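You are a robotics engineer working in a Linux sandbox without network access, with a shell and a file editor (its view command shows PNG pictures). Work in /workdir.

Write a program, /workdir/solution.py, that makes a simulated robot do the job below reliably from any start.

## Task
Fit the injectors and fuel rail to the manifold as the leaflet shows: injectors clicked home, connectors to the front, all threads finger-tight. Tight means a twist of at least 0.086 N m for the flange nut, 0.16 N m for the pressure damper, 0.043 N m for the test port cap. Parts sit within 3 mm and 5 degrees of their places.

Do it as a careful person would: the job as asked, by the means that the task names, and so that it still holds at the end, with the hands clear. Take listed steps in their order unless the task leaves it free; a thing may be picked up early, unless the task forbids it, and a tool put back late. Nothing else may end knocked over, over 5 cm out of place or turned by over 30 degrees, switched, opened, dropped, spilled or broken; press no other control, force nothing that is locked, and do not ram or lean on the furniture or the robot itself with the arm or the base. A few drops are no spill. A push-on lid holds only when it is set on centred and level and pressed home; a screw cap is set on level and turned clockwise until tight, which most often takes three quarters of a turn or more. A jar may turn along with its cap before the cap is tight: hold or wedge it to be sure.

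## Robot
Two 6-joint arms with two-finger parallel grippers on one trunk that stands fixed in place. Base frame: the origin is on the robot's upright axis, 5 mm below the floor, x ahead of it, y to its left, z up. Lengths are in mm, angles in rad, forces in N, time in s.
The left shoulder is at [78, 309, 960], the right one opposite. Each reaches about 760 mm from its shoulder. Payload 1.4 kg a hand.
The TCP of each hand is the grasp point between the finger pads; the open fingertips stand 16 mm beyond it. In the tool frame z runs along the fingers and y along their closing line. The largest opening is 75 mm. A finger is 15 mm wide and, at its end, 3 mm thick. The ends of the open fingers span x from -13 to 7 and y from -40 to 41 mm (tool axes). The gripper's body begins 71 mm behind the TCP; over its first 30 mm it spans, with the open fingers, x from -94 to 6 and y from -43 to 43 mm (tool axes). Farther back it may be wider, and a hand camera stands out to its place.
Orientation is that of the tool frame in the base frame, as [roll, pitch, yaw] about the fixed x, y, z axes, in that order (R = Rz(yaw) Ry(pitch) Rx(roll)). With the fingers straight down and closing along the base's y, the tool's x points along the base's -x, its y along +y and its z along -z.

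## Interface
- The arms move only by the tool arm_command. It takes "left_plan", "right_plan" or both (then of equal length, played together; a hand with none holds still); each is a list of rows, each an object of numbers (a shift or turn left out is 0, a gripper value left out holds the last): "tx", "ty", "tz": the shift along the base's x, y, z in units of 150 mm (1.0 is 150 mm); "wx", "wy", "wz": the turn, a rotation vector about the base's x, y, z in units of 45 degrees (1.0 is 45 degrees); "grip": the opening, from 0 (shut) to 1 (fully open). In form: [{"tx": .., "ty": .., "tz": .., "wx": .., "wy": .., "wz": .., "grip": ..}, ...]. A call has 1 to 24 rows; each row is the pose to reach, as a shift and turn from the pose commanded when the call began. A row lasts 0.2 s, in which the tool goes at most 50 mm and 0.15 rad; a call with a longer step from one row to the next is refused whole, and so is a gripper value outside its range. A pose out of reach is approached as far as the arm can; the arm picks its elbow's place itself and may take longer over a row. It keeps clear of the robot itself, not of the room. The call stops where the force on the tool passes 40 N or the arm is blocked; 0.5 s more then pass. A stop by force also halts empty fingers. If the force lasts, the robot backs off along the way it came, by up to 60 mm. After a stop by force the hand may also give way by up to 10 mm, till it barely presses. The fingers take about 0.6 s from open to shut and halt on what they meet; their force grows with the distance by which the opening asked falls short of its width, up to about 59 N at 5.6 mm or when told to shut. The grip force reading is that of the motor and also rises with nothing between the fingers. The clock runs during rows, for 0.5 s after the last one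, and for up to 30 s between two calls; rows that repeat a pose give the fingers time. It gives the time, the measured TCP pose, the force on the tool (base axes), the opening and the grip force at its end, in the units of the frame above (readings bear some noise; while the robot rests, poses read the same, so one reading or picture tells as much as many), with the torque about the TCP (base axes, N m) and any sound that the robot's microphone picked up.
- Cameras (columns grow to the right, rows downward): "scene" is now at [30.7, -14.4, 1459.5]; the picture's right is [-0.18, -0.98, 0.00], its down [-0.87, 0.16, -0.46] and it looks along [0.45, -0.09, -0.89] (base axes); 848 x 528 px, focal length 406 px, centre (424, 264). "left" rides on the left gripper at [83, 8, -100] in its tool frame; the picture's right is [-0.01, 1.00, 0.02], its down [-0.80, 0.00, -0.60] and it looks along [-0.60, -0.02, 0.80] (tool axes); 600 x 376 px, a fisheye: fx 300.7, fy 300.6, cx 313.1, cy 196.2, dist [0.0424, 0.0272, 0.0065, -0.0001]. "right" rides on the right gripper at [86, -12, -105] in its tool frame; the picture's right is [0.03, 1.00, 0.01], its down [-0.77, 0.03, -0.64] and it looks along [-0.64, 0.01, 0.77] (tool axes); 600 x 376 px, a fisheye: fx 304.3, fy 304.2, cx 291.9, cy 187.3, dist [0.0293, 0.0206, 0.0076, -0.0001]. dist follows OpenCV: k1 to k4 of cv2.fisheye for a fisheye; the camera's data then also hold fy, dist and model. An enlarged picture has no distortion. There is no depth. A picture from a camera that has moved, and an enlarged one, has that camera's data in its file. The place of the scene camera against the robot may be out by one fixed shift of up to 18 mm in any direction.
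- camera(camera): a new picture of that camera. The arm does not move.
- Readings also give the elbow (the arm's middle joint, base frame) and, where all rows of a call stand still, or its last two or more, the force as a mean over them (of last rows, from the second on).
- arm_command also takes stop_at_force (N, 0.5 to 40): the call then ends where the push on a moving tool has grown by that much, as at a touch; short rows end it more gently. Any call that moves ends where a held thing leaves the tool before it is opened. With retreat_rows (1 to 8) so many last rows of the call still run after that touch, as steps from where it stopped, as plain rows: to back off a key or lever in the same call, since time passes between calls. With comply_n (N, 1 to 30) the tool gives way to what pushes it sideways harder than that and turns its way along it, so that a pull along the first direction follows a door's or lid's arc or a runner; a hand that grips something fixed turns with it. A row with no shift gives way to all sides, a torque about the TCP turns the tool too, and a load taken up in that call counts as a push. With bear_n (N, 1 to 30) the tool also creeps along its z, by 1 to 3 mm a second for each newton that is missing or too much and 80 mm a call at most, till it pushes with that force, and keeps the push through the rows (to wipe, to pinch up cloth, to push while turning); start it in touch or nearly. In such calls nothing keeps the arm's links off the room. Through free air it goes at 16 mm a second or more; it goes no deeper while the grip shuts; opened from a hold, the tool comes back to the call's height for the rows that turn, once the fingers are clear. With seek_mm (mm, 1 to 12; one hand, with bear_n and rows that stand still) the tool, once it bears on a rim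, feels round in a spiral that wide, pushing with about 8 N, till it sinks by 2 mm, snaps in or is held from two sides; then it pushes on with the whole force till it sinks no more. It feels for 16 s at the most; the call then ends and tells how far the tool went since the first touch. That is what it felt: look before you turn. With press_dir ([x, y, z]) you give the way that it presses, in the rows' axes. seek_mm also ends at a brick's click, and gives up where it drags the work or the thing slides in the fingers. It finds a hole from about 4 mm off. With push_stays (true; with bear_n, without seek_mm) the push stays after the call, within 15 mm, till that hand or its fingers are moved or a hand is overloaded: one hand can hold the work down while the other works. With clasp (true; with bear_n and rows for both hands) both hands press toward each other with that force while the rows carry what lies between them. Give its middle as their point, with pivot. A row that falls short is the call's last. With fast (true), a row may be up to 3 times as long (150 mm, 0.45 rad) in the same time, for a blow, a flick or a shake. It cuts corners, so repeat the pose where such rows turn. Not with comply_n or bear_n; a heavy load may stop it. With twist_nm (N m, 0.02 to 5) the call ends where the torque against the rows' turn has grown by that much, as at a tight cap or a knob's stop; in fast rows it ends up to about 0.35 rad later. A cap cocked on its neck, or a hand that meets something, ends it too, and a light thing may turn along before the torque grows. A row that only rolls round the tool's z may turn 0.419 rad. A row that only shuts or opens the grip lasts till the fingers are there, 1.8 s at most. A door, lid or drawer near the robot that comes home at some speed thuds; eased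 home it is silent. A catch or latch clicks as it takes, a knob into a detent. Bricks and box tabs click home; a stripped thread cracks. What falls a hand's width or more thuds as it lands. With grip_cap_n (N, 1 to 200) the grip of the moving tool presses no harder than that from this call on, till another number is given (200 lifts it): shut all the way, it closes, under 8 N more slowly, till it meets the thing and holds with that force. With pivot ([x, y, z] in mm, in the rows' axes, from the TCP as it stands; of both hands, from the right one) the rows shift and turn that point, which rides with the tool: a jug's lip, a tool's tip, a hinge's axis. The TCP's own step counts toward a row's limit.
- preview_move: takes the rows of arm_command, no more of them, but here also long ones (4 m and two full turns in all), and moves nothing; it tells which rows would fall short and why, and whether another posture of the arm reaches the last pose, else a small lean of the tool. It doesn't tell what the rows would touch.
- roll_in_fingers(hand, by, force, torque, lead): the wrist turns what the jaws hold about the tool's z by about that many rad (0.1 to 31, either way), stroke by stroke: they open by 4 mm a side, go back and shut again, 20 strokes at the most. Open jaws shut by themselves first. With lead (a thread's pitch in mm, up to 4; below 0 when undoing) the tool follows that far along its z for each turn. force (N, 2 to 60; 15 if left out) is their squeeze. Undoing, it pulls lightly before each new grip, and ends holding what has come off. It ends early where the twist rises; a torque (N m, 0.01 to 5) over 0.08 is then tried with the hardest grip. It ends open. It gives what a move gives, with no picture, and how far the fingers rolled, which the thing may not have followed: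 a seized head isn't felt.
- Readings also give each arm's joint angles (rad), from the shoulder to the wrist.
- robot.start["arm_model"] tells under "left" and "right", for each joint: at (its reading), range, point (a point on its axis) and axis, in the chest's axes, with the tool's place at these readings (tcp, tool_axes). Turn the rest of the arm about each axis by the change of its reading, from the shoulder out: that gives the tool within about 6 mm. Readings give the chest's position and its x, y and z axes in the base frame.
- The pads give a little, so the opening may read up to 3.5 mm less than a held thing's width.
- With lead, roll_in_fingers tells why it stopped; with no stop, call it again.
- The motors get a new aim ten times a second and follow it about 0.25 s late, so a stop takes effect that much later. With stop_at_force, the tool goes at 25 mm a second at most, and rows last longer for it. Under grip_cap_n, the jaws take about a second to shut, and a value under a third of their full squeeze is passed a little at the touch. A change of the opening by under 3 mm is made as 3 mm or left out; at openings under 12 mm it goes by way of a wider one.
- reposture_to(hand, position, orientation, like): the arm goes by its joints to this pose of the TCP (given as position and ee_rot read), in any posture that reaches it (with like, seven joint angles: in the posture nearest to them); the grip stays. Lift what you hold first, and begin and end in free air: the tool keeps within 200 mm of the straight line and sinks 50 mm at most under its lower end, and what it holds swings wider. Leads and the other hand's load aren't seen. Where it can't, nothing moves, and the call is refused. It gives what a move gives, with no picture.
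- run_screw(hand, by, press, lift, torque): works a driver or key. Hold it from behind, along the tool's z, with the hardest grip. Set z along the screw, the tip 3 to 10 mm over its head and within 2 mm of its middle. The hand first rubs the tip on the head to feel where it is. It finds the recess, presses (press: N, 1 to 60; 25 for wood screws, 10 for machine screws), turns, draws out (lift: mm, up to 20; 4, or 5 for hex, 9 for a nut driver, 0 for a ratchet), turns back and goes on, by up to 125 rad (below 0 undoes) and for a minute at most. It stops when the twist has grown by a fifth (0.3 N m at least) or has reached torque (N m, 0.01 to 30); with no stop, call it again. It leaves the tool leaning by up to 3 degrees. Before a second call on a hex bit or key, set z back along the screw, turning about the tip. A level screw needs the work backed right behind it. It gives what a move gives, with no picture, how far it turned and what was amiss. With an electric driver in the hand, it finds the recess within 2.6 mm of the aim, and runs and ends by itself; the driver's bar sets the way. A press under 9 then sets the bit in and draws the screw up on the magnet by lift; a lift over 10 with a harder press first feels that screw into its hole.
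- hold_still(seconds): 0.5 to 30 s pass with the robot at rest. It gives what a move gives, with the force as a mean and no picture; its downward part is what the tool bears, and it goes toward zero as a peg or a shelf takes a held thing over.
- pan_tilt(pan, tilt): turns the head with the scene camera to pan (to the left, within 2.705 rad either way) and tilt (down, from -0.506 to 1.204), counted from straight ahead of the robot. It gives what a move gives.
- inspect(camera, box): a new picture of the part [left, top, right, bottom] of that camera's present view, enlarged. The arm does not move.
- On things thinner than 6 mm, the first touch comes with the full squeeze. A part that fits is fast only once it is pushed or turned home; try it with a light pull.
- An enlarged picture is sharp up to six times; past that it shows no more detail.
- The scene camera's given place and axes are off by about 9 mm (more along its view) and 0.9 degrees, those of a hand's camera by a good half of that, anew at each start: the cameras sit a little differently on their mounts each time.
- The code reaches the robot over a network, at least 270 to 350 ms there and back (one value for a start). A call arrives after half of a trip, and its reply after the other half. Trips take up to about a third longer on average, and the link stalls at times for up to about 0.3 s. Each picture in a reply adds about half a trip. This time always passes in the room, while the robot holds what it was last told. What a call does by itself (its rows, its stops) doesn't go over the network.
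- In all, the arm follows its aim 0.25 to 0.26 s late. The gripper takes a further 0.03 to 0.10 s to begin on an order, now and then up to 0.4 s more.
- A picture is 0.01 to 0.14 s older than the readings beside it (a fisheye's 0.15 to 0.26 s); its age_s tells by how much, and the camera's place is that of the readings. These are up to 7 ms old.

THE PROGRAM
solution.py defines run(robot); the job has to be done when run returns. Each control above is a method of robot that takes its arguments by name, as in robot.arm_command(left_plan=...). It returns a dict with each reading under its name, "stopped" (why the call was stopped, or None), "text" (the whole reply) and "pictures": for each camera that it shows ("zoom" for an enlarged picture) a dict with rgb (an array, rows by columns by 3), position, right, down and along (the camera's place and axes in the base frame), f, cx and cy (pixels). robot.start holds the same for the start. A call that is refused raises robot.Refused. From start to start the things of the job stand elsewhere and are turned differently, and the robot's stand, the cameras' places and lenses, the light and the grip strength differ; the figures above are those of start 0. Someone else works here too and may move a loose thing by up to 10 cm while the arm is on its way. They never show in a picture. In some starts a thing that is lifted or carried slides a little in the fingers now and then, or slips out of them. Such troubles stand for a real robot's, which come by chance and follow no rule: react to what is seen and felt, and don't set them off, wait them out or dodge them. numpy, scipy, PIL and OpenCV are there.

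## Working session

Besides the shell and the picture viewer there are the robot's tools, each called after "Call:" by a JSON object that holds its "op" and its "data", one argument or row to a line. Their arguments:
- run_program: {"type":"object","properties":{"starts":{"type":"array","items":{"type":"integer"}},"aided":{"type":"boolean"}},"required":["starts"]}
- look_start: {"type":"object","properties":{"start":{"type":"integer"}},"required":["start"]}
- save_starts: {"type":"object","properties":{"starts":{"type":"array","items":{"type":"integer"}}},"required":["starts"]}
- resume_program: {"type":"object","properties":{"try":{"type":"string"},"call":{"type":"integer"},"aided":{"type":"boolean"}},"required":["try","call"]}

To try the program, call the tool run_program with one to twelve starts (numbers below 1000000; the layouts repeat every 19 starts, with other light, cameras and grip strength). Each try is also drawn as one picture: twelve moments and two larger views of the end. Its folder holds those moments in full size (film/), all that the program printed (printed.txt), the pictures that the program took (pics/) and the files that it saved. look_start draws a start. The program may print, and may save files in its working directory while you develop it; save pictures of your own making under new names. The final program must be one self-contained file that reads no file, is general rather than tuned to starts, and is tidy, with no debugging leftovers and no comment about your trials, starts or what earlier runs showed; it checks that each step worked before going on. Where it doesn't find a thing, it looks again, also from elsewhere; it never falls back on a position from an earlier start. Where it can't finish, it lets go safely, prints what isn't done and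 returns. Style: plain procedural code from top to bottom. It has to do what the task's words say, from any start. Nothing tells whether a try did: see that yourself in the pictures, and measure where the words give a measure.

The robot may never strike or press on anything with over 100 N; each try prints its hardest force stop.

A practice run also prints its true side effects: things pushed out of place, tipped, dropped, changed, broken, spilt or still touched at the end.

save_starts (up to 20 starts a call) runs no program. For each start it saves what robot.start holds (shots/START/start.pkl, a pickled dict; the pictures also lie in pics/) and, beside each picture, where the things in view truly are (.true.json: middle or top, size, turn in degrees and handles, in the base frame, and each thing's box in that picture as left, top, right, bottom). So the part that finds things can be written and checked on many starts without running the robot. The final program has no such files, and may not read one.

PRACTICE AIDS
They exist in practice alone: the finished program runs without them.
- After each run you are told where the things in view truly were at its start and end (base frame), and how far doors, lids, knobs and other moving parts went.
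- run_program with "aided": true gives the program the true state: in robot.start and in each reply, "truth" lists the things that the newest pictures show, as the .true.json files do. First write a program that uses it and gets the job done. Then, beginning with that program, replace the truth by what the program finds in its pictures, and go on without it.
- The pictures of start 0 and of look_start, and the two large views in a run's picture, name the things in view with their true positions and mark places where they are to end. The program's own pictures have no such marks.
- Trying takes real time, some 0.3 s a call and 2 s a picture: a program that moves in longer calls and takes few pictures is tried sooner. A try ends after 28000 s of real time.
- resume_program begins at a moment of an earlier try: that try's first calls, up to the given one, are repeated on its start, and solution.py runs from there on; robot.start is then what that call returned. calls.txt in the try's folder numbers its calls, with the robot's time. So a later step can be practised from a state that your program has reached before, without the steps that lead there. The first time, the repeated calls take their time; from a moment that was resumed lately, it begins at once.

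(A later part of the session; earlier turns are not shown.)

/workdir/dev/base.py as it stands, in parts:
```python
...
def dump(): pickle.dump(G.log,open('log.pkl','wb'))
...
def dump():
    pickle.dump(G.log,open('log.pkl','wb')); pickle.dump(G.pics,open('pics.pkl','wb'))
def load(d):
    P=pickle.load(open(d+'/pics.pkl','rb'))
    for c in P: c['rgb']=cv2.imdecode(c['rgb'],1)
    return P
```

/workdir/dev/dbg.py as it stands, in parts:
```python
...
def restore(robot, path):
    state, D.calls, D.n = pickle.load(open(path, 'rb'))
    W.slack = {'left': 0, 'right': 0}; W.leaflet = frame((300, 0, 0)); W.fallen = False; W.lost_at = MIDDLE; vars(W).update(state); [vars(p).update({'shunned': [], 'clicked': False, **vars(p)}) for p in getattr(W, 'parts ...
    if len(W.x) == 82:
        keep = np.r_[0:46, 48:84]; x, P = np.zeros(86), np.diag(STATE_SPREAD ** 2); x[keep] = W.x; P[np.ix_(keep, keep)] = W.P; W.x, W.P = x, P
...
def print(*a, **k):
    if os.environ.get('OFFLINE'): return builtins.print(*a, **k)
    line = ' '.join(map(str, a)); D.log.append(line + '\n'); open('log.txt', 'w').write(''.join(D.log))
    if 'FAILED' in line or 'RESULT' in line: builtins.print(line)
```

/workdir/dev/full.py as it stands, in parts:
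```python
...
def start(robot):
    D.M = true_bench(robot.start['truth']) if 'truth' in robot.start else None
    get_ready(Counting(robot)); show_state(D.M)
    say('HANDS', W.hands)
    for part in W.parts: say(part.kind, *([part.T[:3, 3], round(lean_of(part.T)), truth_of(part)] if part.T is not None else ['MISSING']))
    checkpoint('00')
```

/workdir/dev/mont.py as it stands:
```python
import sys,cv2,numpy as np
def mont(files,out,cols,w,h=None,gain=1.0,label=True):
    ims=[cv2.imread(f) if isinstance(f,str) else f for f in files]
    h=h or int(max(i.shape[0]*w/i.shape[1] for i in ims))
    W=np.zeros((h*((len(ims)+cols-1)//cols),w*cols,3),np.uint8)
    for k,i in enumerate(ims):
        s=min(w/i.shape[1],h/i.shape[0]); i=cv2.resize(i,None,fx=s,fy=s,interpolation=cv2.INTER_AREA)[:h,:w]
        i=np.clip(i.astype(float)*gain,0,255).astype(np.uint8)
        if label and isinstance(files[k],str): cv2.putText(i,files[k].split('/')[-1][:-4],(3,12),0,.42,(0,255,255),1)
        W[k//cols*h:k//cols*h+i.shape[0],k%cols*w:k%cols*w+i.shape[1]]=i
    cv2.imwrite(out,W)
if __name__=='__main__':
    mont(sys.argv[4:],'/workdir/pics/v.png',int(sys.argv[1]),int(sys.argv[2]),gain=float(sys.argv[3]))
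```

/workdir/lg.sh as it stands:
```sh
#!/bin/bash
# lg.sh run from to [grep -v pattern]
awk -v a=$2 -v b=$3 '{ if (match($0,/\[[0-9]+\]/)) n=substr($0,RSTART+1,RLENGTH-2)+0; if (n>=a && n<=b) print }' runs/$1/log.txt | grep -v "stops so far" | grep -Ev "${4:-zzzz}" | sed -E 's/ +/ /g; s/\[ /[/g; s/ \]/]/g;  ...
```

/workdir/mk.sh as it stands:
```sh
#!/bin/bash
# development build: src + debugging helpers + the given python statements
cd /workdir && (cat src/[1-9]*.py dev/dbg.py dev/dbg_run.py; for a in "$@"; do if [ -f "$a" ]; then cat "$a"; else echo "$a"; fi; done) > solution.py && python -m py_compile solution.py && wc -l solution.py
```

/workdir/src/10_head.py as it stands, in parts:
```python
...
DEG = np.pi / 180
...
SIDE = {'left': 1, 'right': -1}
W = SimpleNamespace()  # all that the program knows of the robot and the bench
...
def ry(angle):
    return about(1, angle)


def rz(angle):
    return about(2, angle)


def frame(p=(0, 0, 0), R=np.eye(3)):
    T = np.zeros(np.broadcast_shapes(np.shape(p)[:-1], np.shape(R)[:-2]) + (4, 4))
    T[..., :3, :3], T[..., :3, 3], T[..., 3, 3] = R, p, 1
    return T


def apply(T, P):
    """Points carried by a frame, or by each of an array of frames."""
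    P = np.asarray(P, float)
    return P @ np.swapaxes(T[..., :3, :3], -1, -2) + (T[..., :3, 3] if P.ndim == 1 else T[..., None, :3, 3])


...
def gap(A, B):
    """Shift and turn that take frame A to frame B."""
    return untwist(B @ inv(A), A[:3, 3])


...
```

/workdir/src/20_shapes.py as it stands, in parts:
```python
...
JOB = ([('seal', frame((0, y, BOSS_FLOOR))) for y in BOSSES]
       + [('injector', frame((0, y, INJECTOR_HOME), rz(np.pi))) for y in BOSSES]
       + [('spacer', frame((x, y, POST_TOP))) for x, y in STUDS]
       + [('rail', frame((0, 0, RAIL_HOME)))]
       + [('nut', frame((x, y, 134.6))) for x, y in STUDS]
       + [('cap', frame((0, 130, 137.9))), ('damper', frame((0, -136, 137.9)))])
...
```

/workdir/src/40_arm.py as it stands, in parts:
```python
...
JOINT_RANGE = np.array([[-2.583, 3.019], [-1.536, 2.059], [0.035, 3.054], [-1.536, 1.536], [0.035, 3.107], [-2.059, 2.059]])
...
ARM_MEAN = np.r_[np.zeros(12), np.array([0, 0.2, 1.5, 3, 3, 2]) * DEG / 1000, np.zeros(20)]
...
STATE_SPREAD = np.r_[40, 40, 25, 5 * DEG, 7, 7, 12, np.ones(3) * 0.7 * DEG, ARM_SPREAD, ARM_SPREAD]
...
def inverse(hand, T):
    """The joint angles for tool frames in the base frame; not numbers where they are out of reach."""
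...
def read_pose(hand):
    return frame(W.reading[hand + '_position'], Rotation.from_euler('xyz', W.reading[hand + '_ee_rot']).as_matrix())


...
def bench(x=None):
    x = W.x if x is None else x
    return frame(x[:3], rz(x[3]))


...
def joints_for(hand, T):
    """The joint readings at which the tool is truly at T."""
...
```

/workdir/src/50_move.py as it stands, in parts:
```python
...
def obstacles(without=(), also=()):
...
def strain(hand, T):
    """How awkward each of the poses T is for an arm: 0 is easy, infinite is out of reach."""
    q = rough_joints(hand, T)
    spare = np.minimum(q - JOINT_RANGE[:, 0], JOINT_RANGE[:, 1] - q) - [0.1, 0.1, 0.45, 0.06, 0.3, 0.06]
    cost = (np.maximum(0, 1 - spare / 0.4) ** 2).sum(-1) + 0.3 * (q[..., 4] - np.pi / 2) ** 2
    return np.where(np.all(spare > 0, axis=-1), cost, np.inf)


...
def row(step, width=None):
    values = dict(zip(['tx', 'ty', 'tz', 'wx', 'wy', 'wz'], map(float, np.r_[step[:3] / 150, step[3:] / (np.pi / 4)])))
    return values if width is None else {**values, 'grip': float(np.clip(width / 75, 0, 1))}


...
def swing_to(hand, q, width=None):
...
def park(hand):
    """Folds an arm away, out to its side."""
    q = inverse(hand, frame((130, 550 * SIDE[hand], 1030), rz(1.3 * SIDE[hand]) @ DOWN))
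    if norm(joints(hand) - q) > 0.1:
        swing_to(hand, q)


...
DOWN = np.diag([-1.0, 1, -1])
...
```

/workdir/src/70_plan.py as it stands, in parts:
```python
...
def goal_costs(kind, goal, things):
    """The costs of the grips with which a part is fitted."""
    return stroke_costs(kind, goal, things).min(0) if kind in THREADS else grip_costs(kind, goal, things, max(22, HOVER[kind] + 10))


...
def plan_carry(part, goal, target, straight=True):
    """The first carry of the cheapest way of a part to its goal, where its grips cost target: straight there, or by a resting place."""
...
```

```bash
cd /workdir && cat src/65_find.py; sed -n 1,220p src/30_fit.py
```

```text
# ---------------------------------------------------------------- finding things

# The colour of each kind and its spread: red less green, blue less green and brightness, as logarithms.
OPPONENTS = np.array([[1, -1, 0], [0, -1, 1], [1 / 3, 1 / 3, 1 / 3]])
COLOURS = {'injector': ((0.52, -0.52, 4.2), (0.13, 0.2, 0.3)), 'damper': ((0.19, -0.82, 4.5), (0.1, 0.2, 0.35)),
           'cap': ((-0.3, 0.37, 4.25), (0.2, 0.13, 0.4)), 'spacer': ((0.35, -0.32, 3.9), (0.1, 0.12, 0.28)),
           'seal': ((0.03, -0.08, 3.7), (0.08, 0.08, 0.2)), 'nut': ((0.04, -0.1, 4.4), (0.08, 0.08, 0.35))}
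PLAN = np.stack(np.meshgrid(np.arange(-195, 330, 3.0), np.arange(-591, 592, 3.0), [0.0], indexing='ij'), -1)[:, :, 0]


def grid_of_frames(xs, ys, yaws):
    x, y, yaw = (v.ravel() for v in np.meshgrid(xs, ys, yaws))
    return frame(np.c_[x, y, 0 * x], rz(yaw))


def means_under(pic, image, frames, points):
    """The mean of an image under the points, for each of the frames that carry them."""
    u, v = np.clip(project(pic, apply(frames, points).reshape(-1, 3)).round(), 0, np.array(image.shape[::-1]) - 1).astype(int).T
    return image[v, u].reshape(len(frames), -1).mean(1)


def plate_guesses(pic):
    """The likeliest poses of the manifold, from its blue plate, in a picture whose pose is given in the base frame."""
    red, blue, _ = np.moveaxis(tones(pic) @ OPPONENTS.T, -1, 0)
    blueness = cv2.GaussianBlur(np.clip(4 * (blue - red - 0.1), 0, 1), (0, 0), 2.5)
    frames = raised(grid_of_frames(np.arange(200, 700, 12), np.arange(-480, 481, 16), np.arange(-64, 65, 4) * DEG), W.x[2])
    rim = [(-24, y, 7) for y in range(-180, 181, 40)] + [(x, y, 7) for x in (0, 35, 70) for y in (-184, 184)] + [(72, y, 7) for y in (-88, 0, 88)]
    around = [(-60, y, 0) for y in (-150, 0, 150)] + [(x, y, 0) for x in (-24, 70) for y in (-225, 225)] + [(15, y, 18) for y in (-110, 0, 110)]
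    frames = frames[np.argsort(means_under(pic, blueness, frames, around) - means_under(pic, blueness, frames, rim))]
    for _ in range(3):
        yield frames[0]
        frames = frames[norm(frames[:, :3, 3] - frames[0, :3, 3], axis=1) > 40]


def find_manifold():
    """Finds the bench frame with the scene camera, which turns about if it has to."""
    for pan in (None, -0.6, 0.6):
        if pan is not None:
            command('pan_tilt', pan=pan, tilt=1.0)
        W.lenses['scene'] = snap('scene')
        W.head = stated_pose(W.lenses['scene'])
        for guess in plate_guesses({**W.lenses['scene'], 'T': W.head}):
            W.x[:4] = *guess[:3, 3], heading(guess[:3, 0])
            if learn(lambda x: eye('scene', x), MANIFOLD, snap('scene', np.array([10, 30, 30.0]), 340), MIDDLE, arm_solids(), 0.4):
                return
    raise Trouble('the manifold is not to be seen')


def find_leaflet(pic):
    """The pose of the leaflet, from its white margin against the bench."""
    white = tones(pic).min(2)
    sheet = frame(UP * 4, ry(-np.pi / 3))
    T = frame((240, 0, 0))
    for x, y, yaw, insets in ((8, 14, 2.5, (5, 13)), (1.5, 2, 0.5, (3, 7))):
        frames = T @ grid_of_frames(np.arange(-14, 15) * x, np.arange(-16, 17) * y, np.arange(-9, 10) * yaw * DEG)
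        margin, beyond = ([p for d in np.multiply(insets, side) for p in [(d, y, 0) for y in np.linspace(-190, 190, 8)]
                           + [(x, s * (210 - d), 0) for x in (20, 60, 100, 140) for s in (-1, 1)]] for side in (1, -1))
        T = frames[np.argmax(means_under(pic, white, frames @ sheet, margin) - means_under(pic, white, frames @ sheet, beyond))]
    return T


def arm_solids():
    """Rough solids around both arms."""
    cube = np.array([(x, y, z) for x in (-1, 1) for y in (-1, 1) for z in (-1, 1)]) * 50
    solids = []
    for hand in SIDE:
        chain = [shoulder(hand) - UP * 60, shoulder(hand), W.reading[hand + '_elbow'], *apply(read_pose(hand), [(-44, 0, -220), (-20, 0, -30)])]
        solids += [hull(apply(inv(bench()), np.r_[a + cube, b + cube])) for a, b in zip(chain, chain[1:])]
    return solids


def body_points(kind, T):
    radius, height = SIZES[kind]
    a = np.arange(40) * 2.4
    return apply(T, np.c_[0.7 * radius * np.cos(a), 0.7 * radius * np.sin(a), np.linspace(0.15, 0.95, 40) * height])


def rests(kind, fallen):
    """The ways that a part can stand and, if it may have fallen, lie: its axes, and the spread of its turns about them."""
    lean, spin = (4, 16) if kind == 'injector' else (0.3, SPIN[kind])
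    ways = [(rz(yaw * DEG), (lean, lean, spin)) for yaw in {'injector': range(0, 360, 60), 'nut': (0, 30)}.get(kind, [0])]
    if fallen or kind == 'injector':
        tilts = {'nut': [106], 'damper': [76, 101]}.get(kind, [90])
        rolls = (83, 150, 210, 277) if kind == 'injector' else [30]
        ways += [(rz(k * np.pi / 6) @ ry(tilt * DEG) @ rz(roll * DEG), (7, 7, spin)) for k in range(12) for tilt in tilts for roll in rolls]
        ways += [(rx(np.pi), (0.3, 0.3, spin))] * (kind in ('nut', 'cap', 'damper'))
    return ways


def spots(kind, pic, solids):
    """Points over the bench where a picture has a kind's colour and edges that run all ways, the best first."""
    radius, height = SIZES[kind]
    P = PLAN + UP * min(0.8 * height, 30)
    uv = project(pic, P.reshape(-1, 3)).reshape(*P.shape[:2], 2)
    seen = shows(pic, P.reshape(-1, 3), solids).reshape(P.shape[:2])
    like = np.exp(-0.5 * (((lookup(tones(pic), uv) @ OPPONENTS.T - COLOURS[kind][0]) / COLOURS[kind][1]) ** 2).sum(-1))
    edges = lookup(cv2.GaussianBlur(np.maximum(np.dstack(edge_maps(pic, 1)[::2]) - 0.02, 0), (0, 0), 3), uv)
    near = cv2.GaussianBlur(np.dstack([seen, like, edges]) * seen[..., None], (0, 0), radius / 4)
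    score = np.sqrt(near[..., 1] * near[..., 2:].min(-1) / (near[..., 0] + 0.05))
    peaks = (score >= cv2.dilate(score, np.ones((11, 11)))) & (score > 0.045)
    return P[peaks][np.argsort(-score[peaks])][:5]


def identify(kind, pic, spot, solids, fallen):
    """The best fit of a part of a kind in line with a spot, with its score and the share of the part that is in view."""
    shape, (radius, height), eye = SHAPES[kind], SIZES[kind], pic['T'][:3, 3]
    fits = []
    for R, turns in rests(kind, fallen):
        middle = R @ UP * 0.58 * height
        level = middle[2] - (shape['edges'][:, 0] @ R[2]).min()
        point = spot + (eye - spot) * (level - spot[2]) / (eye[2] - spot[2])
        prior = loose((radius / 2, radius / 2, 0.7), 0) + loose(0, turns, R)
        fits.append((search(shape, frame(point - middle, R), [pic], prior, point, solids, 1), prior, point))
    fits.sort(key=lambda entry: -entry[0].quality * entry[0].count ** 0.3)
    fit = max((search(shape, fit.T, [pic], prior * 0.7, point, solids, 2) for fit, prior, point in fits[:3]), key=lambda fit: fit.quality * fit.count ** 0.3)
    P = body_points(kind, fit.T)
    seen = shows(pic, P, solids)
    fit.kind, fit.share, fit.score, fit.middle = kind, seen.mean(), 0, P.mean(0)
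    coloured = P[16:26][seen[16:26]] if kind == 'injector' else P[seen]
    bolt = kind == 'nut' and norm(RACK_BOLTS - fit.middle[:2], axis=1).min() < 12
    if len(coloured) and fit.count > 15 and vacant(fit.middle) and not bolt:
        colour = OPPONENTS @ np.median(lookup(tones(pic), project(pic, coloured)[None])[0], axis=0)
        fit.score = fit.quality - 0.01 * (((colour - COLOURS[kind][0]) / COLOURS[kind][1]) ** 2).sum()
    DEBUG('identify', fit, pic)
    return fit


def vacant(point):
    """Whether a loose part could have its middle at a point."""
    return point[0] > PLAN[0, 0, 0] and all((planes @ np.r_[point, 1]).max() > 4 for planes, _, _ in scenery() + STAND)


def missing(kind=None):
    return [part for part in W.parts if part.T is None and kind in (None, part.kind) and all(part is not held for held in W.held.values())]


def search_holders(pic, own):
    """Places the missing parts that stand in the rack or on the rail's stand; own are the robot's solids, which hide things."""
    for kind, place in [('rail', RAIL_STAND)] + [('injector', (x, y, 5)) for x, y in RACK_HOLES]:
        if missing(kind) and all(part.T is None or norm(part.T[:3, 3] - place) > 10 for part in W.parts):
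            fit = fit_kind(kind, frame(place), pic, loose((2, 2, 0.7), (1, 1, SPIN[kind])), place + UP * 12, own + scenery(), 2)
            if fit.quality > 0.42 and fit.count > 100:
                missing(kind)[0].T = fit.T


def search_picture(pic, own, fallen):
    """Places the missing parts that a picture plainly shows, and gives the fits that need a closer look."""
    leads = []
    for kind in COLOURS:
        for spot in spots(kind, pic, own + scenery()) if missing(kind) else []:
            if missing(kind) and vacant(spot):
                fit = identify(kind, pic, spot, own + scenery(), fallen)
                if fit.score > 0.46 and fit.share > 0.7 and fit.T[2, 2] > 0.99 and kind != 'injector':
                    missing(kind)[0].T = fit.T
                elif fit.score > 0.34:
                    leads.append(fit)
    return leads


def next_patch(cells, near):
    """The cells to look at next: a picture's worth, from the one closest to the point near."""
    first = cells[norm(cells - near, axis=1).argmin()]
    middle = cells[norm(cells - first, axis=1) < 190].mean(0)
    return first, cells[norm(cells - middle, axis=1) < max(140, norm(first - middle) + 1)]


def follow_lead(lead, fallen):
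    """Has a close look at a doubtful fit, and places the part if it is there."""
    hand = face(body_points(lead.kind, lead.T))
    if hand:
        pic = snap(hand, lead.middle, 70 + SIZES[lead.kind][1])
        fit = identify(lead.kind, pic, lead.middle, own_hand(hand) + scenery(), fallen)
        if fit.score > 0.36 and fit.share > 0.4:
            missing(lead.kind)[0].T = fit.T


def survey(near, fallen=False):
    """Looks for the missing parts, from near a point outward: with the scene camera, then with the hands' where that does not see."""
    for hand in SIDE:
        park(hand)
    for point in ((-100, 20, 30), (20, 245, 40)):
        if missing('rail') or missing('injector'):
            search_holders(snap('scene', np.array(point), 260), arm_solids())
    cells = PLAN[3::8, ::8].reshape(-1, 3) + UP * 8
    reached = np.min([norm((apply(bench(), cells) - shoulder(hand))[:, :2], axis=1) for hand in SIDE], axis=0) < 750
    cells = cells[reached & (clearance(np.zeros((1, 4)), frame(cells), FIXED) > 6)]
    in_view = shows({**W.lenses['scene'], 'T': eye('scene')}, cells, arm_solids() + scenery(), 12)
    leads = []
    for by_hand, cells in ((False, cells[in_view]), (True, cells[~in_view]), (True, cells[in_view])):
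        for _ in range(16):
            while by_hand and leads:
                lead = leads.pop(np.argmax([lead.score for lead in leads]))
                if missing(lead.kind) and vacant(lead.middle):
                    follow_lead(lead, fallen)
            if not missing() or not len(cells):
                break
            first, patch = next_patch(cells, near)
            camera = face(patch) if by_hand else 'scene'
            cells = cells[norm(cells - first, axis=1) > 40]
            if camera:
                pic, own = snap(camera, patch.mean(0), 300), own_hand(camera) if by_hand else arm_solids()
                leads += search_picture(pic, own, fallen)
                cells = cells[~shows(pic, cells, own + scenery(), 20)]


# ---------------------------------------------------------------- fitting shapes to pictures

def project(pic, P):
    x, y, z = apply(inv(pic['T']), np.atleast_2d(P)).T
    if 'dist' in pic:
        r = np.hypot(x, y) + 1e-9
        t = np.arctan2(r, z)
        s = t * (1 + sum(k * t ** (2 * i + 2) for i, k in enumerate(pic['dist']))) / r
    else:
        s = 1 / np.maximum(z, 1e-3)
    return np.c_[pic['cx'] + pic['f'] * s * x, pic['cy'] + pic.get('fy', pic['f']) * s * y]


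def rays(pic, uv):
    x, y = ((np.atleast_2d(uv) - [pic['cx'], pic['cy']]) / [pic['f'], pic.get('fy', pic['f'])]).T
    z = np.ones_like(x)
    if 'dist' in pic:
        t = r = np.hypot(x, y) + 1e-9
        for _ in range(10):
            t = r / (1 + sum(k * t ** (2 * i + 2) for i, k in enumerate(pic['dist'])))
        z = r / np.tan(t)
    return unit(np.c_[x, y, z]) @ pic['T'][:3, :3].T


def inside(pic, uv, margin=4):
    return np.all((uv > margin) & (uv < np.array(pic['rgb'].shape[1::-1]) - 1 - margin), axis=1)


def hidden(P, eye, solids):
    """Which points have a solid between them and the eye."""
    length = norm(eye - P, axis=1)
    way = (eye - P) / length[:, None]
    out = np.zeros(len(P), bool)
    for planes, middle, size in solids:
        to = middle - P
        along = (to * way).sum(1)
        i = np.flatnonzero(~out & ((to ** 2).sum(1) - along ** 2 < size ** 2) & (along > -size))
        if len(i):
            height = P[i] @ planes[:, :3].T + planes[:, 3] + 0.25
            rate = way[i] @ planes[:, :3].T
            t = -height / np.where(abs(rate) < 1e-9, 1e-9, rate)
            enter = np.maximum(np.where(rate <= -1e-9, t, -1e9).max(1), 0.8)
            out[i] = enter < np.minimum(np.where(rate > -1e-9, t, 1e9).min(1), length[i])
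    return out


def shows(pic, P, solids, margin=4):
    """Which points are to be seen in a picture."""
    seen = inside(pic, project(pic, P), margin) & ((P - pic['T'][:3, 3]) @ pic['T'][:3, 2] > 0)
    seen[seen] = ~hidden(P[seen], pic['T'][:3, 3], solids)
    return seen


def outline(shape, pic, blockers=(), spacing=4.0):
    """Points and tangents on those edges of a shape that the picture shows, a few pixels apart."""
    a, b, n1, n2 = shape['edges'].transpose(1, 0, 2)
    eye = pic['T'][:3, 3]
    view = unit(eye - (a + b) / 2)
    f1, f2 = (n1 * view).sum(1), (n2 * view).sum(1)
    i = np.flatnonzero((f1 * f2 < 0) | (((n1 * n2).sum(1) < 0.87) & (np.maximum(f1, f2) > 0)))
    pixels = norm(unit(a[i] - eye) - unit(b[i] - eye), axis=1) * pic['f']
    ends = np.cumsum(pixels)
    marks = np.arange(spacing / 2, ends[-1] if len(i) else 0, spacing)
    k = np.searchsorted(ends, marks)
    share, i = 1 - (ends[k] - marks) / pixels[k], i[k]
    P = a[i] + share[:, None] * (b[i] - a[i])
    keep = np.flatnonzero(inside(pic, project(pic, P)) & ((P - eye) @ pic['T'][:3, 2] > 5))
    keep = keep[~hidden(P[keep], eye, shape['solids'] + list(blockers))]
    return P[keep], unit(b - a)[i[keep]]


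def tones(pic):
    if 'tones' not in pic:
        pic['tones'] = cv2.GaussianBlur(np.log(pic['rgb'].astype(np.float32) + 20), (0, 0), 0.8)
    return pic['tones']


def lookup(image, uv):
    uv = uv.astype(np.float32)
    return cv2.remap(image, uv[..., 0], uv[..., 1], cv2.INTER_LINEAR, borderMode=cv2.BORDER_REPLICATE)


def linearise(pic, P, tangent, pivot):
    """Pixels, edge normals, and the pixels' rates of change with a shift and a turn about pivot."""
    uv = project(pic, P)
    D = np.stack([(project(pic, P + 0.01 * e) - uv) / 0.01 for e in np.eye(3)], 2)
    t = unit(np.einsum('nij,nj->ni', D, tangent))
    return uv, np.c_[-t[:, 1], t[:, 0]], np.concatenate([D, np.cross((P - pivot)[:, None], D)], 2)


def edge_peaks(pic, uv, normal, reach):
    """Offsets and strengths of the picture's edges across each edge point of a shape."""
    d = np.arange(-reach - 2, reach + 3)
    side = np.c_[normal[:, 1], -normal[:, 0]]
    strips = [lookup(tones(pic), uv[:, None] + d[:, None] * normal[:, None] + s * side[:, None]) for s in (-1.5, 0, 1.5)]
    mean = sum(strips) / 3
    across = norm(mean[:, 2:] - mean[:, :-2], axis=2) / 2
    along = norm(strips[2] - strips[0], axis=2)[:, 2:-2] / 3
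    low, mid, high = across[:, :-2], across[:, 1:-1], across[:, 2:]
    peak = (mid > low) & (mid >= high)
    offset = d[2:-2] + peak * (high - low) / (2 * np.maximum(2 * mid - low - high, 1e-6))
    return offset, peak * mid ** 2 / (mid ** 2 + 0.04 ** 2 + 6 * along ** 2)


def refine(shape, T, pics, prior, pivot, blockers=(), x=np.zeros(6)):
    """Fits the pose T of a shape to the edges in pictures. prior is the root of the covariance of its shift and turn about pivot."""
    for width in (3, 2, 1.3, 0.9):
        placed = moved(shape, twist(prior @ x, pivot) @ T)
        found = []
        for pic in pics:
            P, tangent = outline(placed, pic, blockers)
            if len(P):
                uv, normal, rate = linearise(pic, P, tangent, pivot + (prior @ x)[:3])
                found.append((np.einsum('ni,nij->nj', normal, rate) @ prior, *edge_peaks(pic, uv, normal, int(3 * width + 1))))
        if not found:
            return SimpleNamespace(T=T, quality=0.0, count=0, x=0 * x, spread=prior @ prior.T)
        J, offset, strength = map(np.concatenate, zip(*found))
        step = 0 * x
        for _ in range(8):
            near = strength * np.exp(-0.5 * ((offset - (J @ step)[:, None]) / width) ** 2)
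            weight = 1 / (near.sum(1) + 0.25) / (3 * width) ** 2
            normal = J.T @ (J * (weight * near.sum(1))[:, None]) + np.eye(6)
            step = np.linalg.solve(normal, J.T @ (weight * (near * offset).sum(1)) - x)
        x = x + step
    return SimpleNamespace(T=twist(prior @ x, pivot) @ T, quality=near.max(1).mean(), count=len(near), x=x, spread=prior @ inv(normal) @ prior.T)


def edge_maps(pic, shrink):
    """Edge strength in eight directions, in the picture made smaller by shrink."""
    key = ('maps', shrink)
    if key not in pic:
        small = cv2.GaussianBlur(cv2.resize(tones(pic), None, fx=1 / shrink, fy=1 / shrink, interpolation=cv2.INTER_AREA), (0, 0), 0.5)
        gx, gy = cv2.Sobel(small, -1, 1, 0) / 8, cv2.Sobel(small, -1, 0, 1) / 8
        xx, yy, xy = (gx * gx).sum(2), (gy * gy).sum(2), (gx * gy).sum(2)
        maps = []
        for a in np.arange(8) * np.pi / 8:
            across = xx * np.cos(a) ** 2 + yy * np.sin(a) ** 2 + xy * np.sin(2 * a)
            m = (across / (across + 0.05 ** 2 + 6 * (xx + yy - across))).astype(np.float32)
            maps.append(cv2.GaussianBlur(m, (0, 0), 0.8) - 0.6 * cv2.GaussianBlur(m, (0, 0), 4))
        pic[key] = np.array(maps)
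    return pic[key]


def search(shape, T, pics, prior, pivot, blockers=(), tries=3):
    """As refine, from a rough guess: samples poses, narrows them down from coarse to fine and refines the best few."""
    random = np.random.default_rng(0)
    placed, views = moved(shape, T), []
    for pic in pics:
        P, tangent = outline(placed, pic, blockers)
        if len(P) > 5:
            few = random.permutation(len(P))[:100 * tries]
            uv, normal, rate = linearise(pic, P[few], tangent[few], pivot)
            views.append((pic, uv, np.round(heading(normal.T) * 8 / np.pi).astype(int) % 8, rate @ prior))
    if not views:
        return refine(shape, T, pics, prior, pivot, blockers)
    rates = np.concatenate([view[3].reshape(-1, 6) for view in views])
    power, axes = np.linalg.eigh(2 * rates.T @ rates / len(rates))
    pixels = np.sqrt(np.maximum(power, 1e-9))
    X = random.normal(size=(1000 * tries, 6))
    for shrink in [s for s in (8, 4, 4, 2, 2, 1, 1) if s <= max(1, pixels.max() / 3)]:
        score = -0.004 * (X ** 2).sum(1)
        for pic, uv, turn, rate in views:
            maps = edge_maps(pic, shrink)
            at = (((uv + 0.5).astype(np.float32) + (X @ rate.reshape(-1, 6).T).astype(np.float32).reshape(len(X), -1, 2)) / shrink).astype(int)
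            score += maps[turn, np.clip(at[..., 1], 0, maps.shape[1] - 1), np.clip(at[..., 0], 0, maps.shape[2] - 1)].mean(1) / len(views)
        X, kept = X[np.argsort(-score)[:400]], []
        while len(X) and len(kept) < 25:
            kept.append(X[0])
            X = X[norm((X - X[0]) @ axes * pixels, axis=1) > 1.2 * shrink]
        kept = np.array(kept)
        scatter = (random.normal(size=(500 * tries, 6)) * np.minimum(0.7 * shrink / pixels, 0.5)) @ axes.T
        X = np.r_[kept, kept[(random.random(len(scatter)) ** 2 * len(kept)).astype(int)] + scatter]
    starts = [kept[0]]
    for x in kept:
        if len(starts) < tries and norm((np.array(starts) - x) @ axes * pixels, axis=1).min() > 4:
            starts.append(x)
    return max([refine(shape, T, pics, prior, pivot, blockers, x) for x in starts], key=lambda fit: fit.quality)


def in_line(solids, eye, point, radius):
    """Those solids that may hide something within a radius of a point."""
    def apart(middle):
        along = np.clip((middle - point) @ unit(eye - point), 0, norm(eye - point))
        return norm(middle - point - along * unit(eye - point))
    return [solid for solid in solids if apart(solid[1]) < solid[2] + radius]


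def plug_turn(T, pic, blockers):
    """The turn about its axis that takes the connector of an injector at T to where the picture has its edges and its black hood."""
    eye, middle = pic['T'][:3, 3], apply(T, UP * 45)
    scale, blockers = pic['f'] / norm(middle - eye), in_line(blockers, eye, middle, 32)
    shrink = max(1, round(scale / 2))
    maps, turns, scores = edge_maps(pic, shrink), np.arange(-180, 180, 3) * DEG, []
    hood = apply(PLUG_FRAME, [(x, y, z) for x in (19, 22.5, 26) for y in (-6, -2, 2, 6) for z in (-3, 3)])
    for turn in turns:
        pose = T @ frame(R=rz(turn))
        shape = moved({**SHAPES['injector'], 'edges': PLUG['edges']}, pose)
        P, tangent = outline(shape, pic, blockers, scale)
        uv, normal, _ = linearise(pic, P, tangent, middle)
        u, v = np.minimum((uv + 0.5) / shrink, np.array(maps.shape[:0:-1]) - 1).astype(int).T
        edges = (maps[np.round(heading(normal.T) * 8 / np.pi).astype(int) % 8, v, u] - 0.03).sum()
        P = apply(pose, hood)
        u, v = project(pic, P[shows(pic, P, blockers + shape['solids'][2:])]).round().astype(int).T
        black = np.clip((4.45 - tones(pic)[v, u].max(-1)) / 0.2, -1, 1).sum()
        scores.append(edges + black / 4 - min(3, abs(turn) / (3 * DEG)))
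    return turns[np.argmax(scores)]


def fit_kind(kind, T, pic, prior, pivot, blockers, tries=3):
    """As search, for a part of a kind. An injector may be turned any way about its axis."""
    fit = search(SHAPES[kind], T, [pic], prior, pivot, blockers, tries)
    turn = plug_turn(fit.T, pic, blockers) if kind == 'injector' and fit.count else 0
    return search(SHAPES[kind], T @ frame(R=rz(turn)), [pic], prior, pivot, blockers, tries) if abs(turn) > 4 * DEG else fit


def loose(mm, degrees, R=np.eye(3)):
    """A prior of so many mm and degrees along and about the axes R."""
    return np.kron(np.eye(2), R) @ np.diag(np.r_[np.ones(3) * mm, np.ones(3) * degrees * DEG])
```

```bash
cd /workdir && ./lg.sh 039_start24 208 232; sed -n 215,231p runs/039_start24/calls.txt | cut -c1-260
```

```text
 [209] locate seal o36 q=0.5 n=478 [0.0 -0.0 -0.6 -0.9 -0.6 0.] [0.2 -44.6 48.6]
[209] CHECK seal [0.2 -44.6 48.6] tilt [0.2 -0.0] yaw -150.8 TRUE [1.1 -44.0] foot 48 yaw 172
[209] CHECKPOINT 03 real 314
[209] PLAN seal [-175.0 167.8 0.0] -> [0. -132. 47.4] right cost 0.4 width 33 tilts 8 8 az -260 -20 final real 315
 [212] locate seal o37 q=0.6 n=540 [-0.8 -0.5 1.2 0.4 0.1 0.] [-175.9 167.2 1.3]
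[219] bear 4 {} pad [-174.0 166.2 5.0] F [-1.0 -4.0 4.1] w 33.0 g 0.0
[219] FEEL 0.8 dF 3.8 at [-174.1 166.9]
 [224] locate seal o38 q=0.6 n=502 [-1.7 0.6 -0.9 -0.2 0.0 0.] [-177.7 167.8 0.3]
[229] shut pad [-174.3 166.7 4.3] F [0.6 2.6 4.8] w 20.0 g 7.5
215 387.9 s arm_command
216 389.0 s arm_command
217 390.1 s arm_command
218 391.2 s arm_command
219 393.6 s arm_command
220 394.7 s arm_command
221 395.8 s arm_command
222 396.9 s arm_command
223 398.0 s arm_command
224 398.4 s inspect
225 399.8 s arm_command
226 400.9 s arm_command
227 402.0 s arm_command
228 403.1 s arm_command
229 405.0 s arm_command
230 406.3 s arm_command
231 412.9 s arm_command
```

```bash
cd /workdir && cat dev/lib.py | head -40; cat > /tmp/a.py <<'EOF'
import os; os.environ['OFFLINE']='1'
exec(open('/workdir/dev/lib.py').read())
EOF
grep -n "" dev/q3.py | head -40
```

```text
import os; os.environ["OFFLINE"]="1"
import glob,json
for f in sorted(glob.glob('/workdir/src/[1-8]*.py'))+['/workdir/dev/dbg.py']: exec(compile(open(f).read(),f,'exec'))
import sys; sys.path.insert(0,'/workdir/dev')
from mont import mont
def loadpic(path):
    c=json.load(open(path[:-4]+'.json')); c['rgb']=cv2.imread(path)[:,:,::-1].copy(); c['T']=stated_pose(c); return c
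def drawn(pic,shape,solids=(),gain=1.4,spacing=5,im=None,col=(0,255,0)):
    if im is None: im=np.ascontiguousarray(np.clip(pic['rgb'][:,:,::-1]*float(gain),0,255).astype(np.uint8))
    P=outline(shape,pic,solids,spacing)[0]
    if len(P):
        for u,v in project(pic,P): im[int(round(v)),int(round(u))]=col
    return im
def survey_data(n):
    restore(SimpleNamespace(start=None),f'/workdir/data/cal{n}.pkl')
    d=pickle.load(open(f'/workdir/data/survey{n}.pkl','rb'))
    for p in d['pics']: p['rgb']=cv2.imdecode(p.pop('jpg'),1)
    return d
1:exec(open('/workdir/dev/lib.py').read())
2:def DEBUG(*a): pass
3:def setup(n): return restore(SimpleNamespace(start=None),f'/workdir/data/lay{n}.pkl')
4:def go(kind,goal,parts,straight=True):
5:    out=[]
6:    for k in range(4):
7:        target=goal_costs(kind,goal,obstacles(parts))
8:        c=min([plan_carry(p,goal,target,straight) for p in parts],key=lambda o:o.cost); part=c.part; parts=[part]
9:        if c.cramped: c=min(c,plan_shift(part),key=lambda o:o.cost)
10:        out.append(f"{c.hand[0]}{c.width}/{180-lean_of(part.T@c.grip):.0f}" + ('' if c.final else f"{'#' if c.pinch else '@'}{c.place[0,3]:.0f},{c.place[1,3]:.0f}"))
11:        if k==0: out.insert(0,f"{kind[:3]}[{c.cost:.1f}]")
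12:        if c.cost==np.inf: out.append(f'FAIL{part.T[:2,3]} target {target.min():.1f}'); part.T=goal if straight else frame((-160,300,0)); break
13:        part.T=c.place
14:        if c.final or not straight: break
15:    part.home=straight; print(' '.join(out),end=' | ',flush=True)
16:if __name__=='__main__':
17:  for n in map(int,sys.argv[1:]):
18:    setup(n); W.random=np.random.default_rng(0); print(n,end=': '); t0=time.time()
19:    print('src',[(p.kind[:3],round(c,1)) for p in W.parts for c in [float(grip_costs(p.kind,p.T,obstacles([p])).min())] if c>2.5])
20:    for k,(kind,goal) in enumerate(JOB):
21:        if k==4:
22:            for part in W.parts:
23:                if part.kind in ('seal','injector','rail'): continue
24:                assembly=[SimpleNamespace(kind=a,T=T) for a,T in JOB[:[a for a,_ in JOB].index(part.kind)]]
25:                now,later=(grip_costs(part.kind,part.T,obstacles([part],also)).min() for also in ([],assembly))
26:                if later>now+0.8: print('early',end=' '); go(part.kind,dict(JOB)[part.kind],[part],False)
27:        go(kind,goal,[p for p in W.parts if p.kind==kind and not p.home])
28:    print(round(time.time()-t0),'s')
```

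```bash
cd /workdir && cat > /tmp/a.py <<'EOF'
exec(open('/workdir/dev/lib.py').read())
restore(SimpleNamespace(start=None),'/workdir/runs/039_start24/ck_03.pkl')
part=[p for p in W.parts if p.kind=='seal' and not p.home][0]
goal=JOB[3][1]
c=plan_carry(part,goal,goal_costs('seal',goal,obstacles([part])))
T=part.T@c.grip
print(c.hand, joints_for(c.hand,T), strain(c.hand,T), apply(bench(),T[:3,3]))
print(JOINT_RANGE)
EOF
python /tmp/a.py; python - <<'EOF'
import json,glob
for f in sorted(glob.glob('/workdir/runs/039_start24/pics/*.json')):
    pass
print(len(glob.glob('/workdir/runs/039_start24/pics/*.json')))
import pickle
s=pickle.load(open('/workdir/shots/5/start.pkl','rb'))
print([ (k,j['range']) for k,j in enumerate(s['arm_model']['right']['joints'])] if 'joints' in s['arm_model']['right'] else s['arm_model']['right'])
EOF
```

```text
right [ 1.27  1.13  0.92  0.9   1.51 -0.59] 0.01078176509014148 [232.84 166.67 765.8 ]
[[-2.58  3.02]
 [-1.54  2.06]
 [ 0.04  3.05]
 [-1.54  1.54]
 [ 0.04  3.11]
 [-2.06  2.06]]
127
{'at': [-0.5791, 0.08203, 0.0, 1.57167, 1.48161, 1.57865, -0.5791], 'range': [[-2.58309, 3.01942], [-1.53589, 2.05949], [0.0, 0.0], [0.03491, 3.05433], [-1.53589, 1.53589], [0.03491, 3.10669], [-2.05949, 2.05949]], 'point': [[60.0, -300.0, -40.9], [76.8, -310.9, 0.0], [76.8, -310.9, 0.0], [94.9, -322.8, 263.1], [303.4, -459.1, 302.6], [336.8, -481.0, 228.9], [303.8, -459.7, 193.3]], 'axis': [[0.0, 0.0, 1.0], [0.5473, 0.8369, 0.0], [0.0, 0.0, 0.0], [0.5473, 0.8369, 0.0], [0.5473, 0.8369, 0.0], [-0.8369, 0.5473, -0.0063], [0.0009, -0.0101, -1.0]], 'slides': [False, False, False, False, False, False, False], 'tcp': [259.9, -461.1, 62.3], 'tool_axes': [[-1.0, 0.0001, -0.0009], [0.0001, 1.0, -0.0101], [0.0009, -0.0101, -1.0]]}
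```

```bash
cd /workdir && cat > solution.py <<'EOF'
def run(robot):
    print(robot.start['right_position'], robot.start['right_joint angles'])
    rows=[{'tz':5/150}]
    print('PREVIEW', robot.preview_move(right_plan=rows)['text'])
    r=robot.arm_command(right_plan=rows); print([l for l in r['text'].split('\n') if not l.startswith('left')])
    for step in ({'tz':5/150},{'tx':-3/150},{'tx':-3/150,'tz':5/150},{'tz':10/150},{'tx':-10/150}):
        print(step,'PREVIEW', robot.preview_move(right_plan=[step])['text'][:300])
        r=robot.arm_command(right_plan=[step]); print(r['right_position'], r['right_ft_force'], r['stopped'])
EOF
```

```text
(no output)
```

Call:
{"op": "resume_program", "data": {
  "try": "039_start24",
  "call": 219
}}

```text
start 24: the program ran to its end; ended at 403 s after 12 calls; force stops 0; side effects: none; picture: runs/040_start24/film.png
truly, at the start (base frame, mm): injector seal middle [240.0, 166.0, 747.0], turned -115.0 degrees; injector seal middle [493.0, -232.0, 747.0], turned -37.0 degrees; injector seal middle [320.0, 494.0, 747.0], turned -32.0 degrees; injector seal middle [265.0, 35.0, 747.0], turned -7.0 degrees; fuel rail middle [341.0, 11.0, 770.0], turned -86.0 degrees; rail spacer middle [295.0, -182.0, 754.0], turned -71.0 degrees; rail spacer middle [675.0, -262.0, 754.0], turned 133.0 degrees; orange injector middle [356.0, 260.0, 783.0], turned -156.0 degrees; orange injector middle [403.0, 264.0, 783.0], turned -168.0 degrees; orange injector middle [446.0, 267.0, 783.0], turned -150.0 degrees; orange injector middle [494.0, 271.0, 783.0], turned -164.0 degrees; flange nut middle [466.0, 340.0, 747.0], turned 105.0 degrees; flange nut middle [427.0, -222.0, 747.0], turned 160.0 degrees;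 pressure damper middle [572.0, -277.0, 760.0], turned 55.0 degrees; test port cap middle [363.0, -365.0, 749.0], turned -59.0 degrees
truly, at the end (base frame, mm): injector seal middle [240.0, 166.0, 747.0], turned -115.0 degrees; injector seal middle [432.0, -32.0, 795.0], turned 176.0 degrees; injector seal middle [425.0, 56.0, 795.0], turned -88.0 degrees; injector seal middle [418.0, 144.0, 795.0], turned -10.0 degrees; fuel rail middle [341.0, 11.0, 770.0], turned -86.0 degrees; rail spacer middle [295.0, -182.0, 754.0], turned -71.0 degrees; rail spacer middle [675.0, -262.0, 754.0], turned 133.0 degrees; orange injector middle [356.0, 260.0, 783.0], turned -156.0 degrees; orange injector middle [403.0, 264.0, 783.0], turned -168.0 degrees; orange injector middle [446.0, 267.0, 783.0], turned -150.0 degrees; orange injector middle [494.0, 271.0, 783.0], turned -164.0 degrees; flange nut middle [466.0, 340.0, 747.0], turned 105.0 degrees; flange nut middle [427.0, -222.0, 747.0], turned 160.0 degrees; pressure damper middle [572.0, -277.0, 760.0], turned 55.0 degrees; test port cap middle [363.0, -365.0, 749.0], turned -59.0 degrees
[230.0, 185.0, 762.8] [1.26, 1.126, 0.0, 0.951, 0.864, 1.503, -0.595]
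PREVIEW every row is in reach
['time: 395.1', 'right_position: [230.3, 185.0, 763.2]', 'right_ee_rot: [-3.084, 0.203, -1.274]', 'right_ft_force: [0.1, -3.0, 1.6]', 'right_ft_torque: [-0.05, 0.03, -0.04]', 'right_gripper_width: 33.0', 'right_grip_force: 0.1', 'right_joint angles: [1.258, 1.126, 0.0, 0.951, 0.866, 1.503, -0.595]', 'right_elbow: [138.9, -53.9, 1073.8]', "right hand out of reach, approached as far as the arm can: row 1 (row 1: the arm would meet the robot's body; short by 4.0 mm and 0.0 rad)", "right joints allow a turn about the tool's z of: [1.047, 0.0]", 'chest position: [-0.1, 0.1, 959.9]', 'chest axes: [[1.0, 0.0, 0.0], [0.0, 1.0, 0.0], [0.0, 0.0, 1.0]]', 'head pan, tilt: [0.105, 1.072]']
{'tz': 0.03333333333333333} PREVIEW every row is in reach
[230.3, 185.0, 763.2] [-1.3, -3.0, 2.3] None
{'tx': -0.02} PREVIEW every row is in reach
[230.3, 185.0, 763.2] [-1.1, -3.2, 1.8] None
{'tx': -0.02, 'tz': 0.03333333333333333} PREVIEW right hand would fall short: row 1 (row 1: the arm would meet the robot's body; short by 6.0 mm and 0.0 rad; no clear posture reaches the last pose from here; it does with the tool turned by [0.122, 0.227, 0.052] rad about the base axes)
[230.3, 185.0, 763.2] [-1.2, -3.4, 1.3] None
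{'tz': 0.06666666666666667} PREVIEW every row is in reach
[230.0, 184.4, 771.7] [1.7, 6.1, -1.7] None
{'tx': -0.06666666666666667} PREVIEW right hand would fall short: row 1 (row 1: the arm would meet the robot's body; short by 10.0 mm and 0.0 rad; no clear posture reaches the last pose from here; it does with the tool turned by [0.122, 0.227, 0.052] rad about the base axes)
[229.7, 184.5, 771.8] [1.5, 0.7, -0.6] None
```

```bash
cd /workdir && ls runs/040_start24/film | head -20; python -c "
from PIL import Image
im=Image.open('runs/040_start24/film.png'); print(im.size)"
```

```text
00_0s.png
01_19s.png
02_52s.png
03_72s.png
04_93s.png
05_112s.png
06_142s.png
07_182s.png
08_215s.png
09_267s.png
10_332s.png
11_403s.png
(1280, 1000)
```

View /workdir/runs/040_start24/film.png

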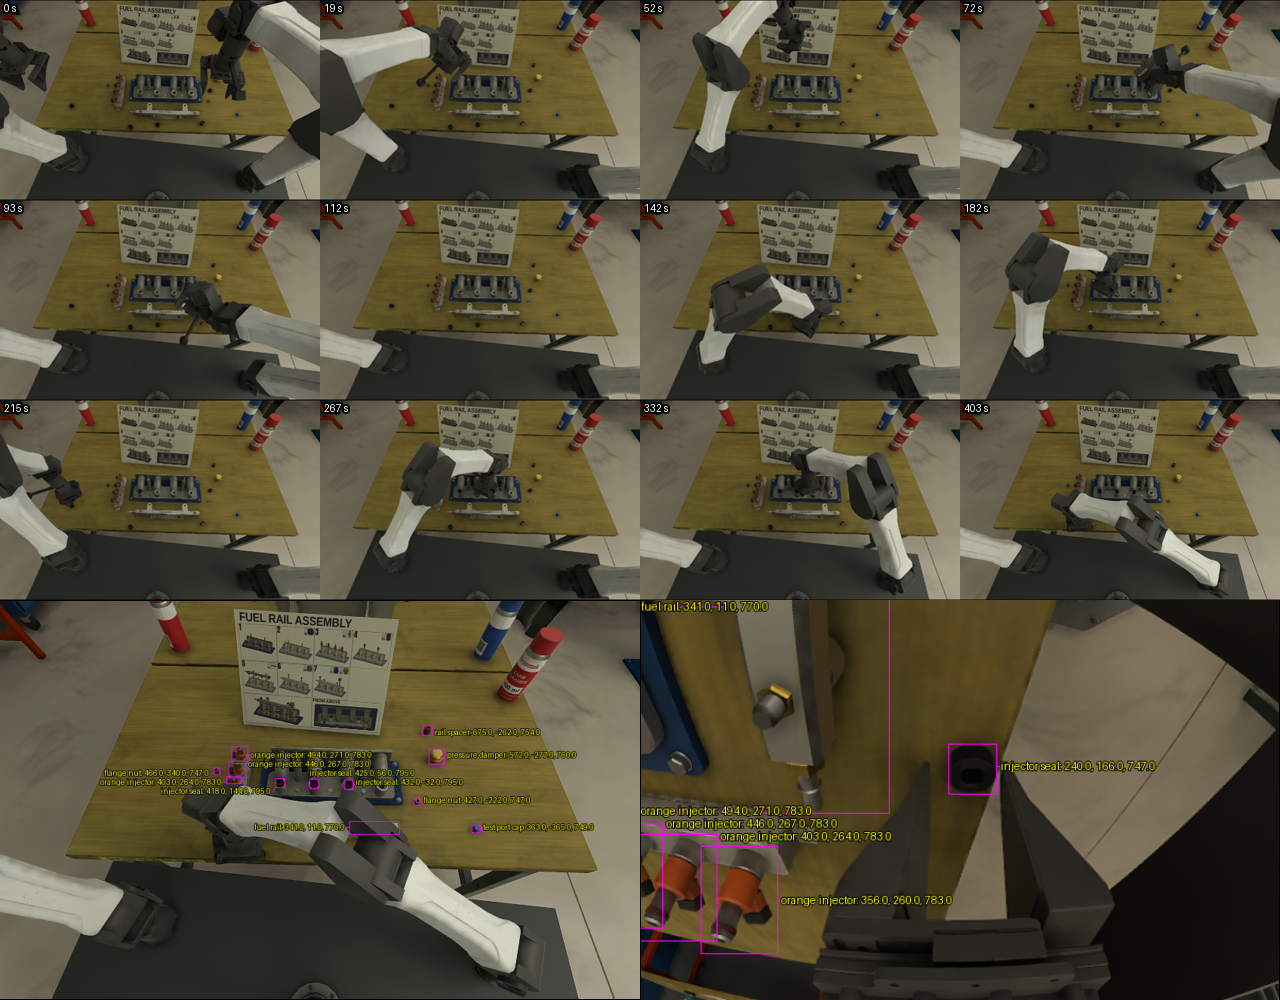

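```bash
cd /workdir && cat > /tmp/x.py <<'EOF'
def run(robot):
    import re
    W.robot, W.reading = robot, robot.start
    W.x, W.P = np.r_[450, 0, 743, np.zeros(7), ARM_MEAN, ARM_MEAN], np.diag(STATE_SPREAD ** 2)
    W.parts=[]; W.held, W.slack = dict.fromkeys(SIDE), dict.fromkeys(SIDE, 0); W.leaflet=frame((240,0,0))
    park('left')
    out=[]
    swing_to('right', inverse('right', frame((380,-50,1000), rz(0.6)@DOWN)))
    here=read_pose('right')
    for y in (100,-200):
      for z in (750,850):
        for tilt in (0,30,55,-30):
            for az in range(-90,181,30):
                R=rz(az*DEG)@ry(-tilt*DEG)@DOWN
                stops=[frame((400,y,980),R),frame((400,y,z),R),frame((60,y,z),R)]
                q=inverse('right',stops[1])
                if not np.all((q>JOINT_RANGE[:,0])&(q<JOINT_RANGE[:,1])): continue
                t=robot.preview_move(right_plan=[row(gap(here,T)) for T in stops])['text']
                out.append((y,z,tilt,az,t))
    pickle.dump(out,open('prev.pkl','wb'))
EOF
./mk.sh /tmp/x.py
```

```text
2000 solution.py
```

Call:
{"op": "run_program", "data": {
  "starts": [24],
  "aided": true
}}

```text
start 24: the program ran to its end; ended at 39 s after 93 calls; force stops 0; side effects: none; picture: runs/041_start24/film.png
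truly, at the start (base frame, mm): injector seal middle [240.0, 166.0, 747.0], turned -115.0 degrees; injector seal middle [493.0, -232.0, 747.0], turned -37.0 degrees; injector seal middle [320.0, 494.0, 747.0], turned -32.0 degrees; injector seal middle [265.0, 35.0, 747.0], turned -7.0 degrees; fuel rail middle [341.0, 11.0, 770.0], turned -86.0 degrees; rail spacer middle [295.0, -182.0, 754.0], turned -71.0 degrees; rail spacer middle [675.0, -262.0, 754.0], turned 133.0 degrees; orange injector middle [356.0, 260.0, 783.0], turned -156.0 degrees; orange injector middle [403.0, 264.0, 783.0], turned -168.0 degrees; orange injector middle [446.0, 267.0, 783.0], turned -150.0 degrees; orange injector middle [494.0, 271.0, 783.0], turned -164.0 degrees; flange nut middle [466.0, 340.0, 747.0], turned 105.0 degrees; flange nut middle [427.0, -222.0, 747.0], turned 160.0 degrees; pressure damper middle [572.0, -277.0, 760.0], turned 55.0 degrees; test port cap middle [363.0, -365.0, 749.0], turned -59.0 degrees
truly, at the end (base frame, mm): injector seal middle [240.0, 166.0, 747.0], turned -115.0 degrees; injector seal middle [493.0, -232.0, 747.0], turned -37.0 degrees; injector seal middle [320.0, 494.0, 747.0], turned -32.0 degrees; injector seal middle [265.0, 35.0, 747.0], turned -7.0 degrees; fuel rail middle [341.0, 11.0, 770.0], turned -86.0 degrees; rail spacer middle [295.0, -182.0, 754.0], turned -71.0 degrees; rail spacer middle [675.0, -262.0, 754.0], turned 133.0 degrees; orange injector middle [356.0, 260.0, 783.0], turned -156.0 degrees; orange injector middle [403.0, 264.0, 783.0], turned -168.0 degrees; orange injector middle [446.0, 267.0, 783.0], turned -150.0 degrees; orange injector middle [494.0, 271.0, 783.0], turned -164.0 degrees; flange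 nut middle [466.0, 340.0, 747.0], turned 105.0 degrees; flange nut middle [427.0, -222.0, 747.0], turned 160.0 degrees; pressure damper middle [572.0, -277.0, 760.0], turned 55.0 degrees; test port cap middle [363.0, -365.0, 749.0], turned -59.0 degrees
```

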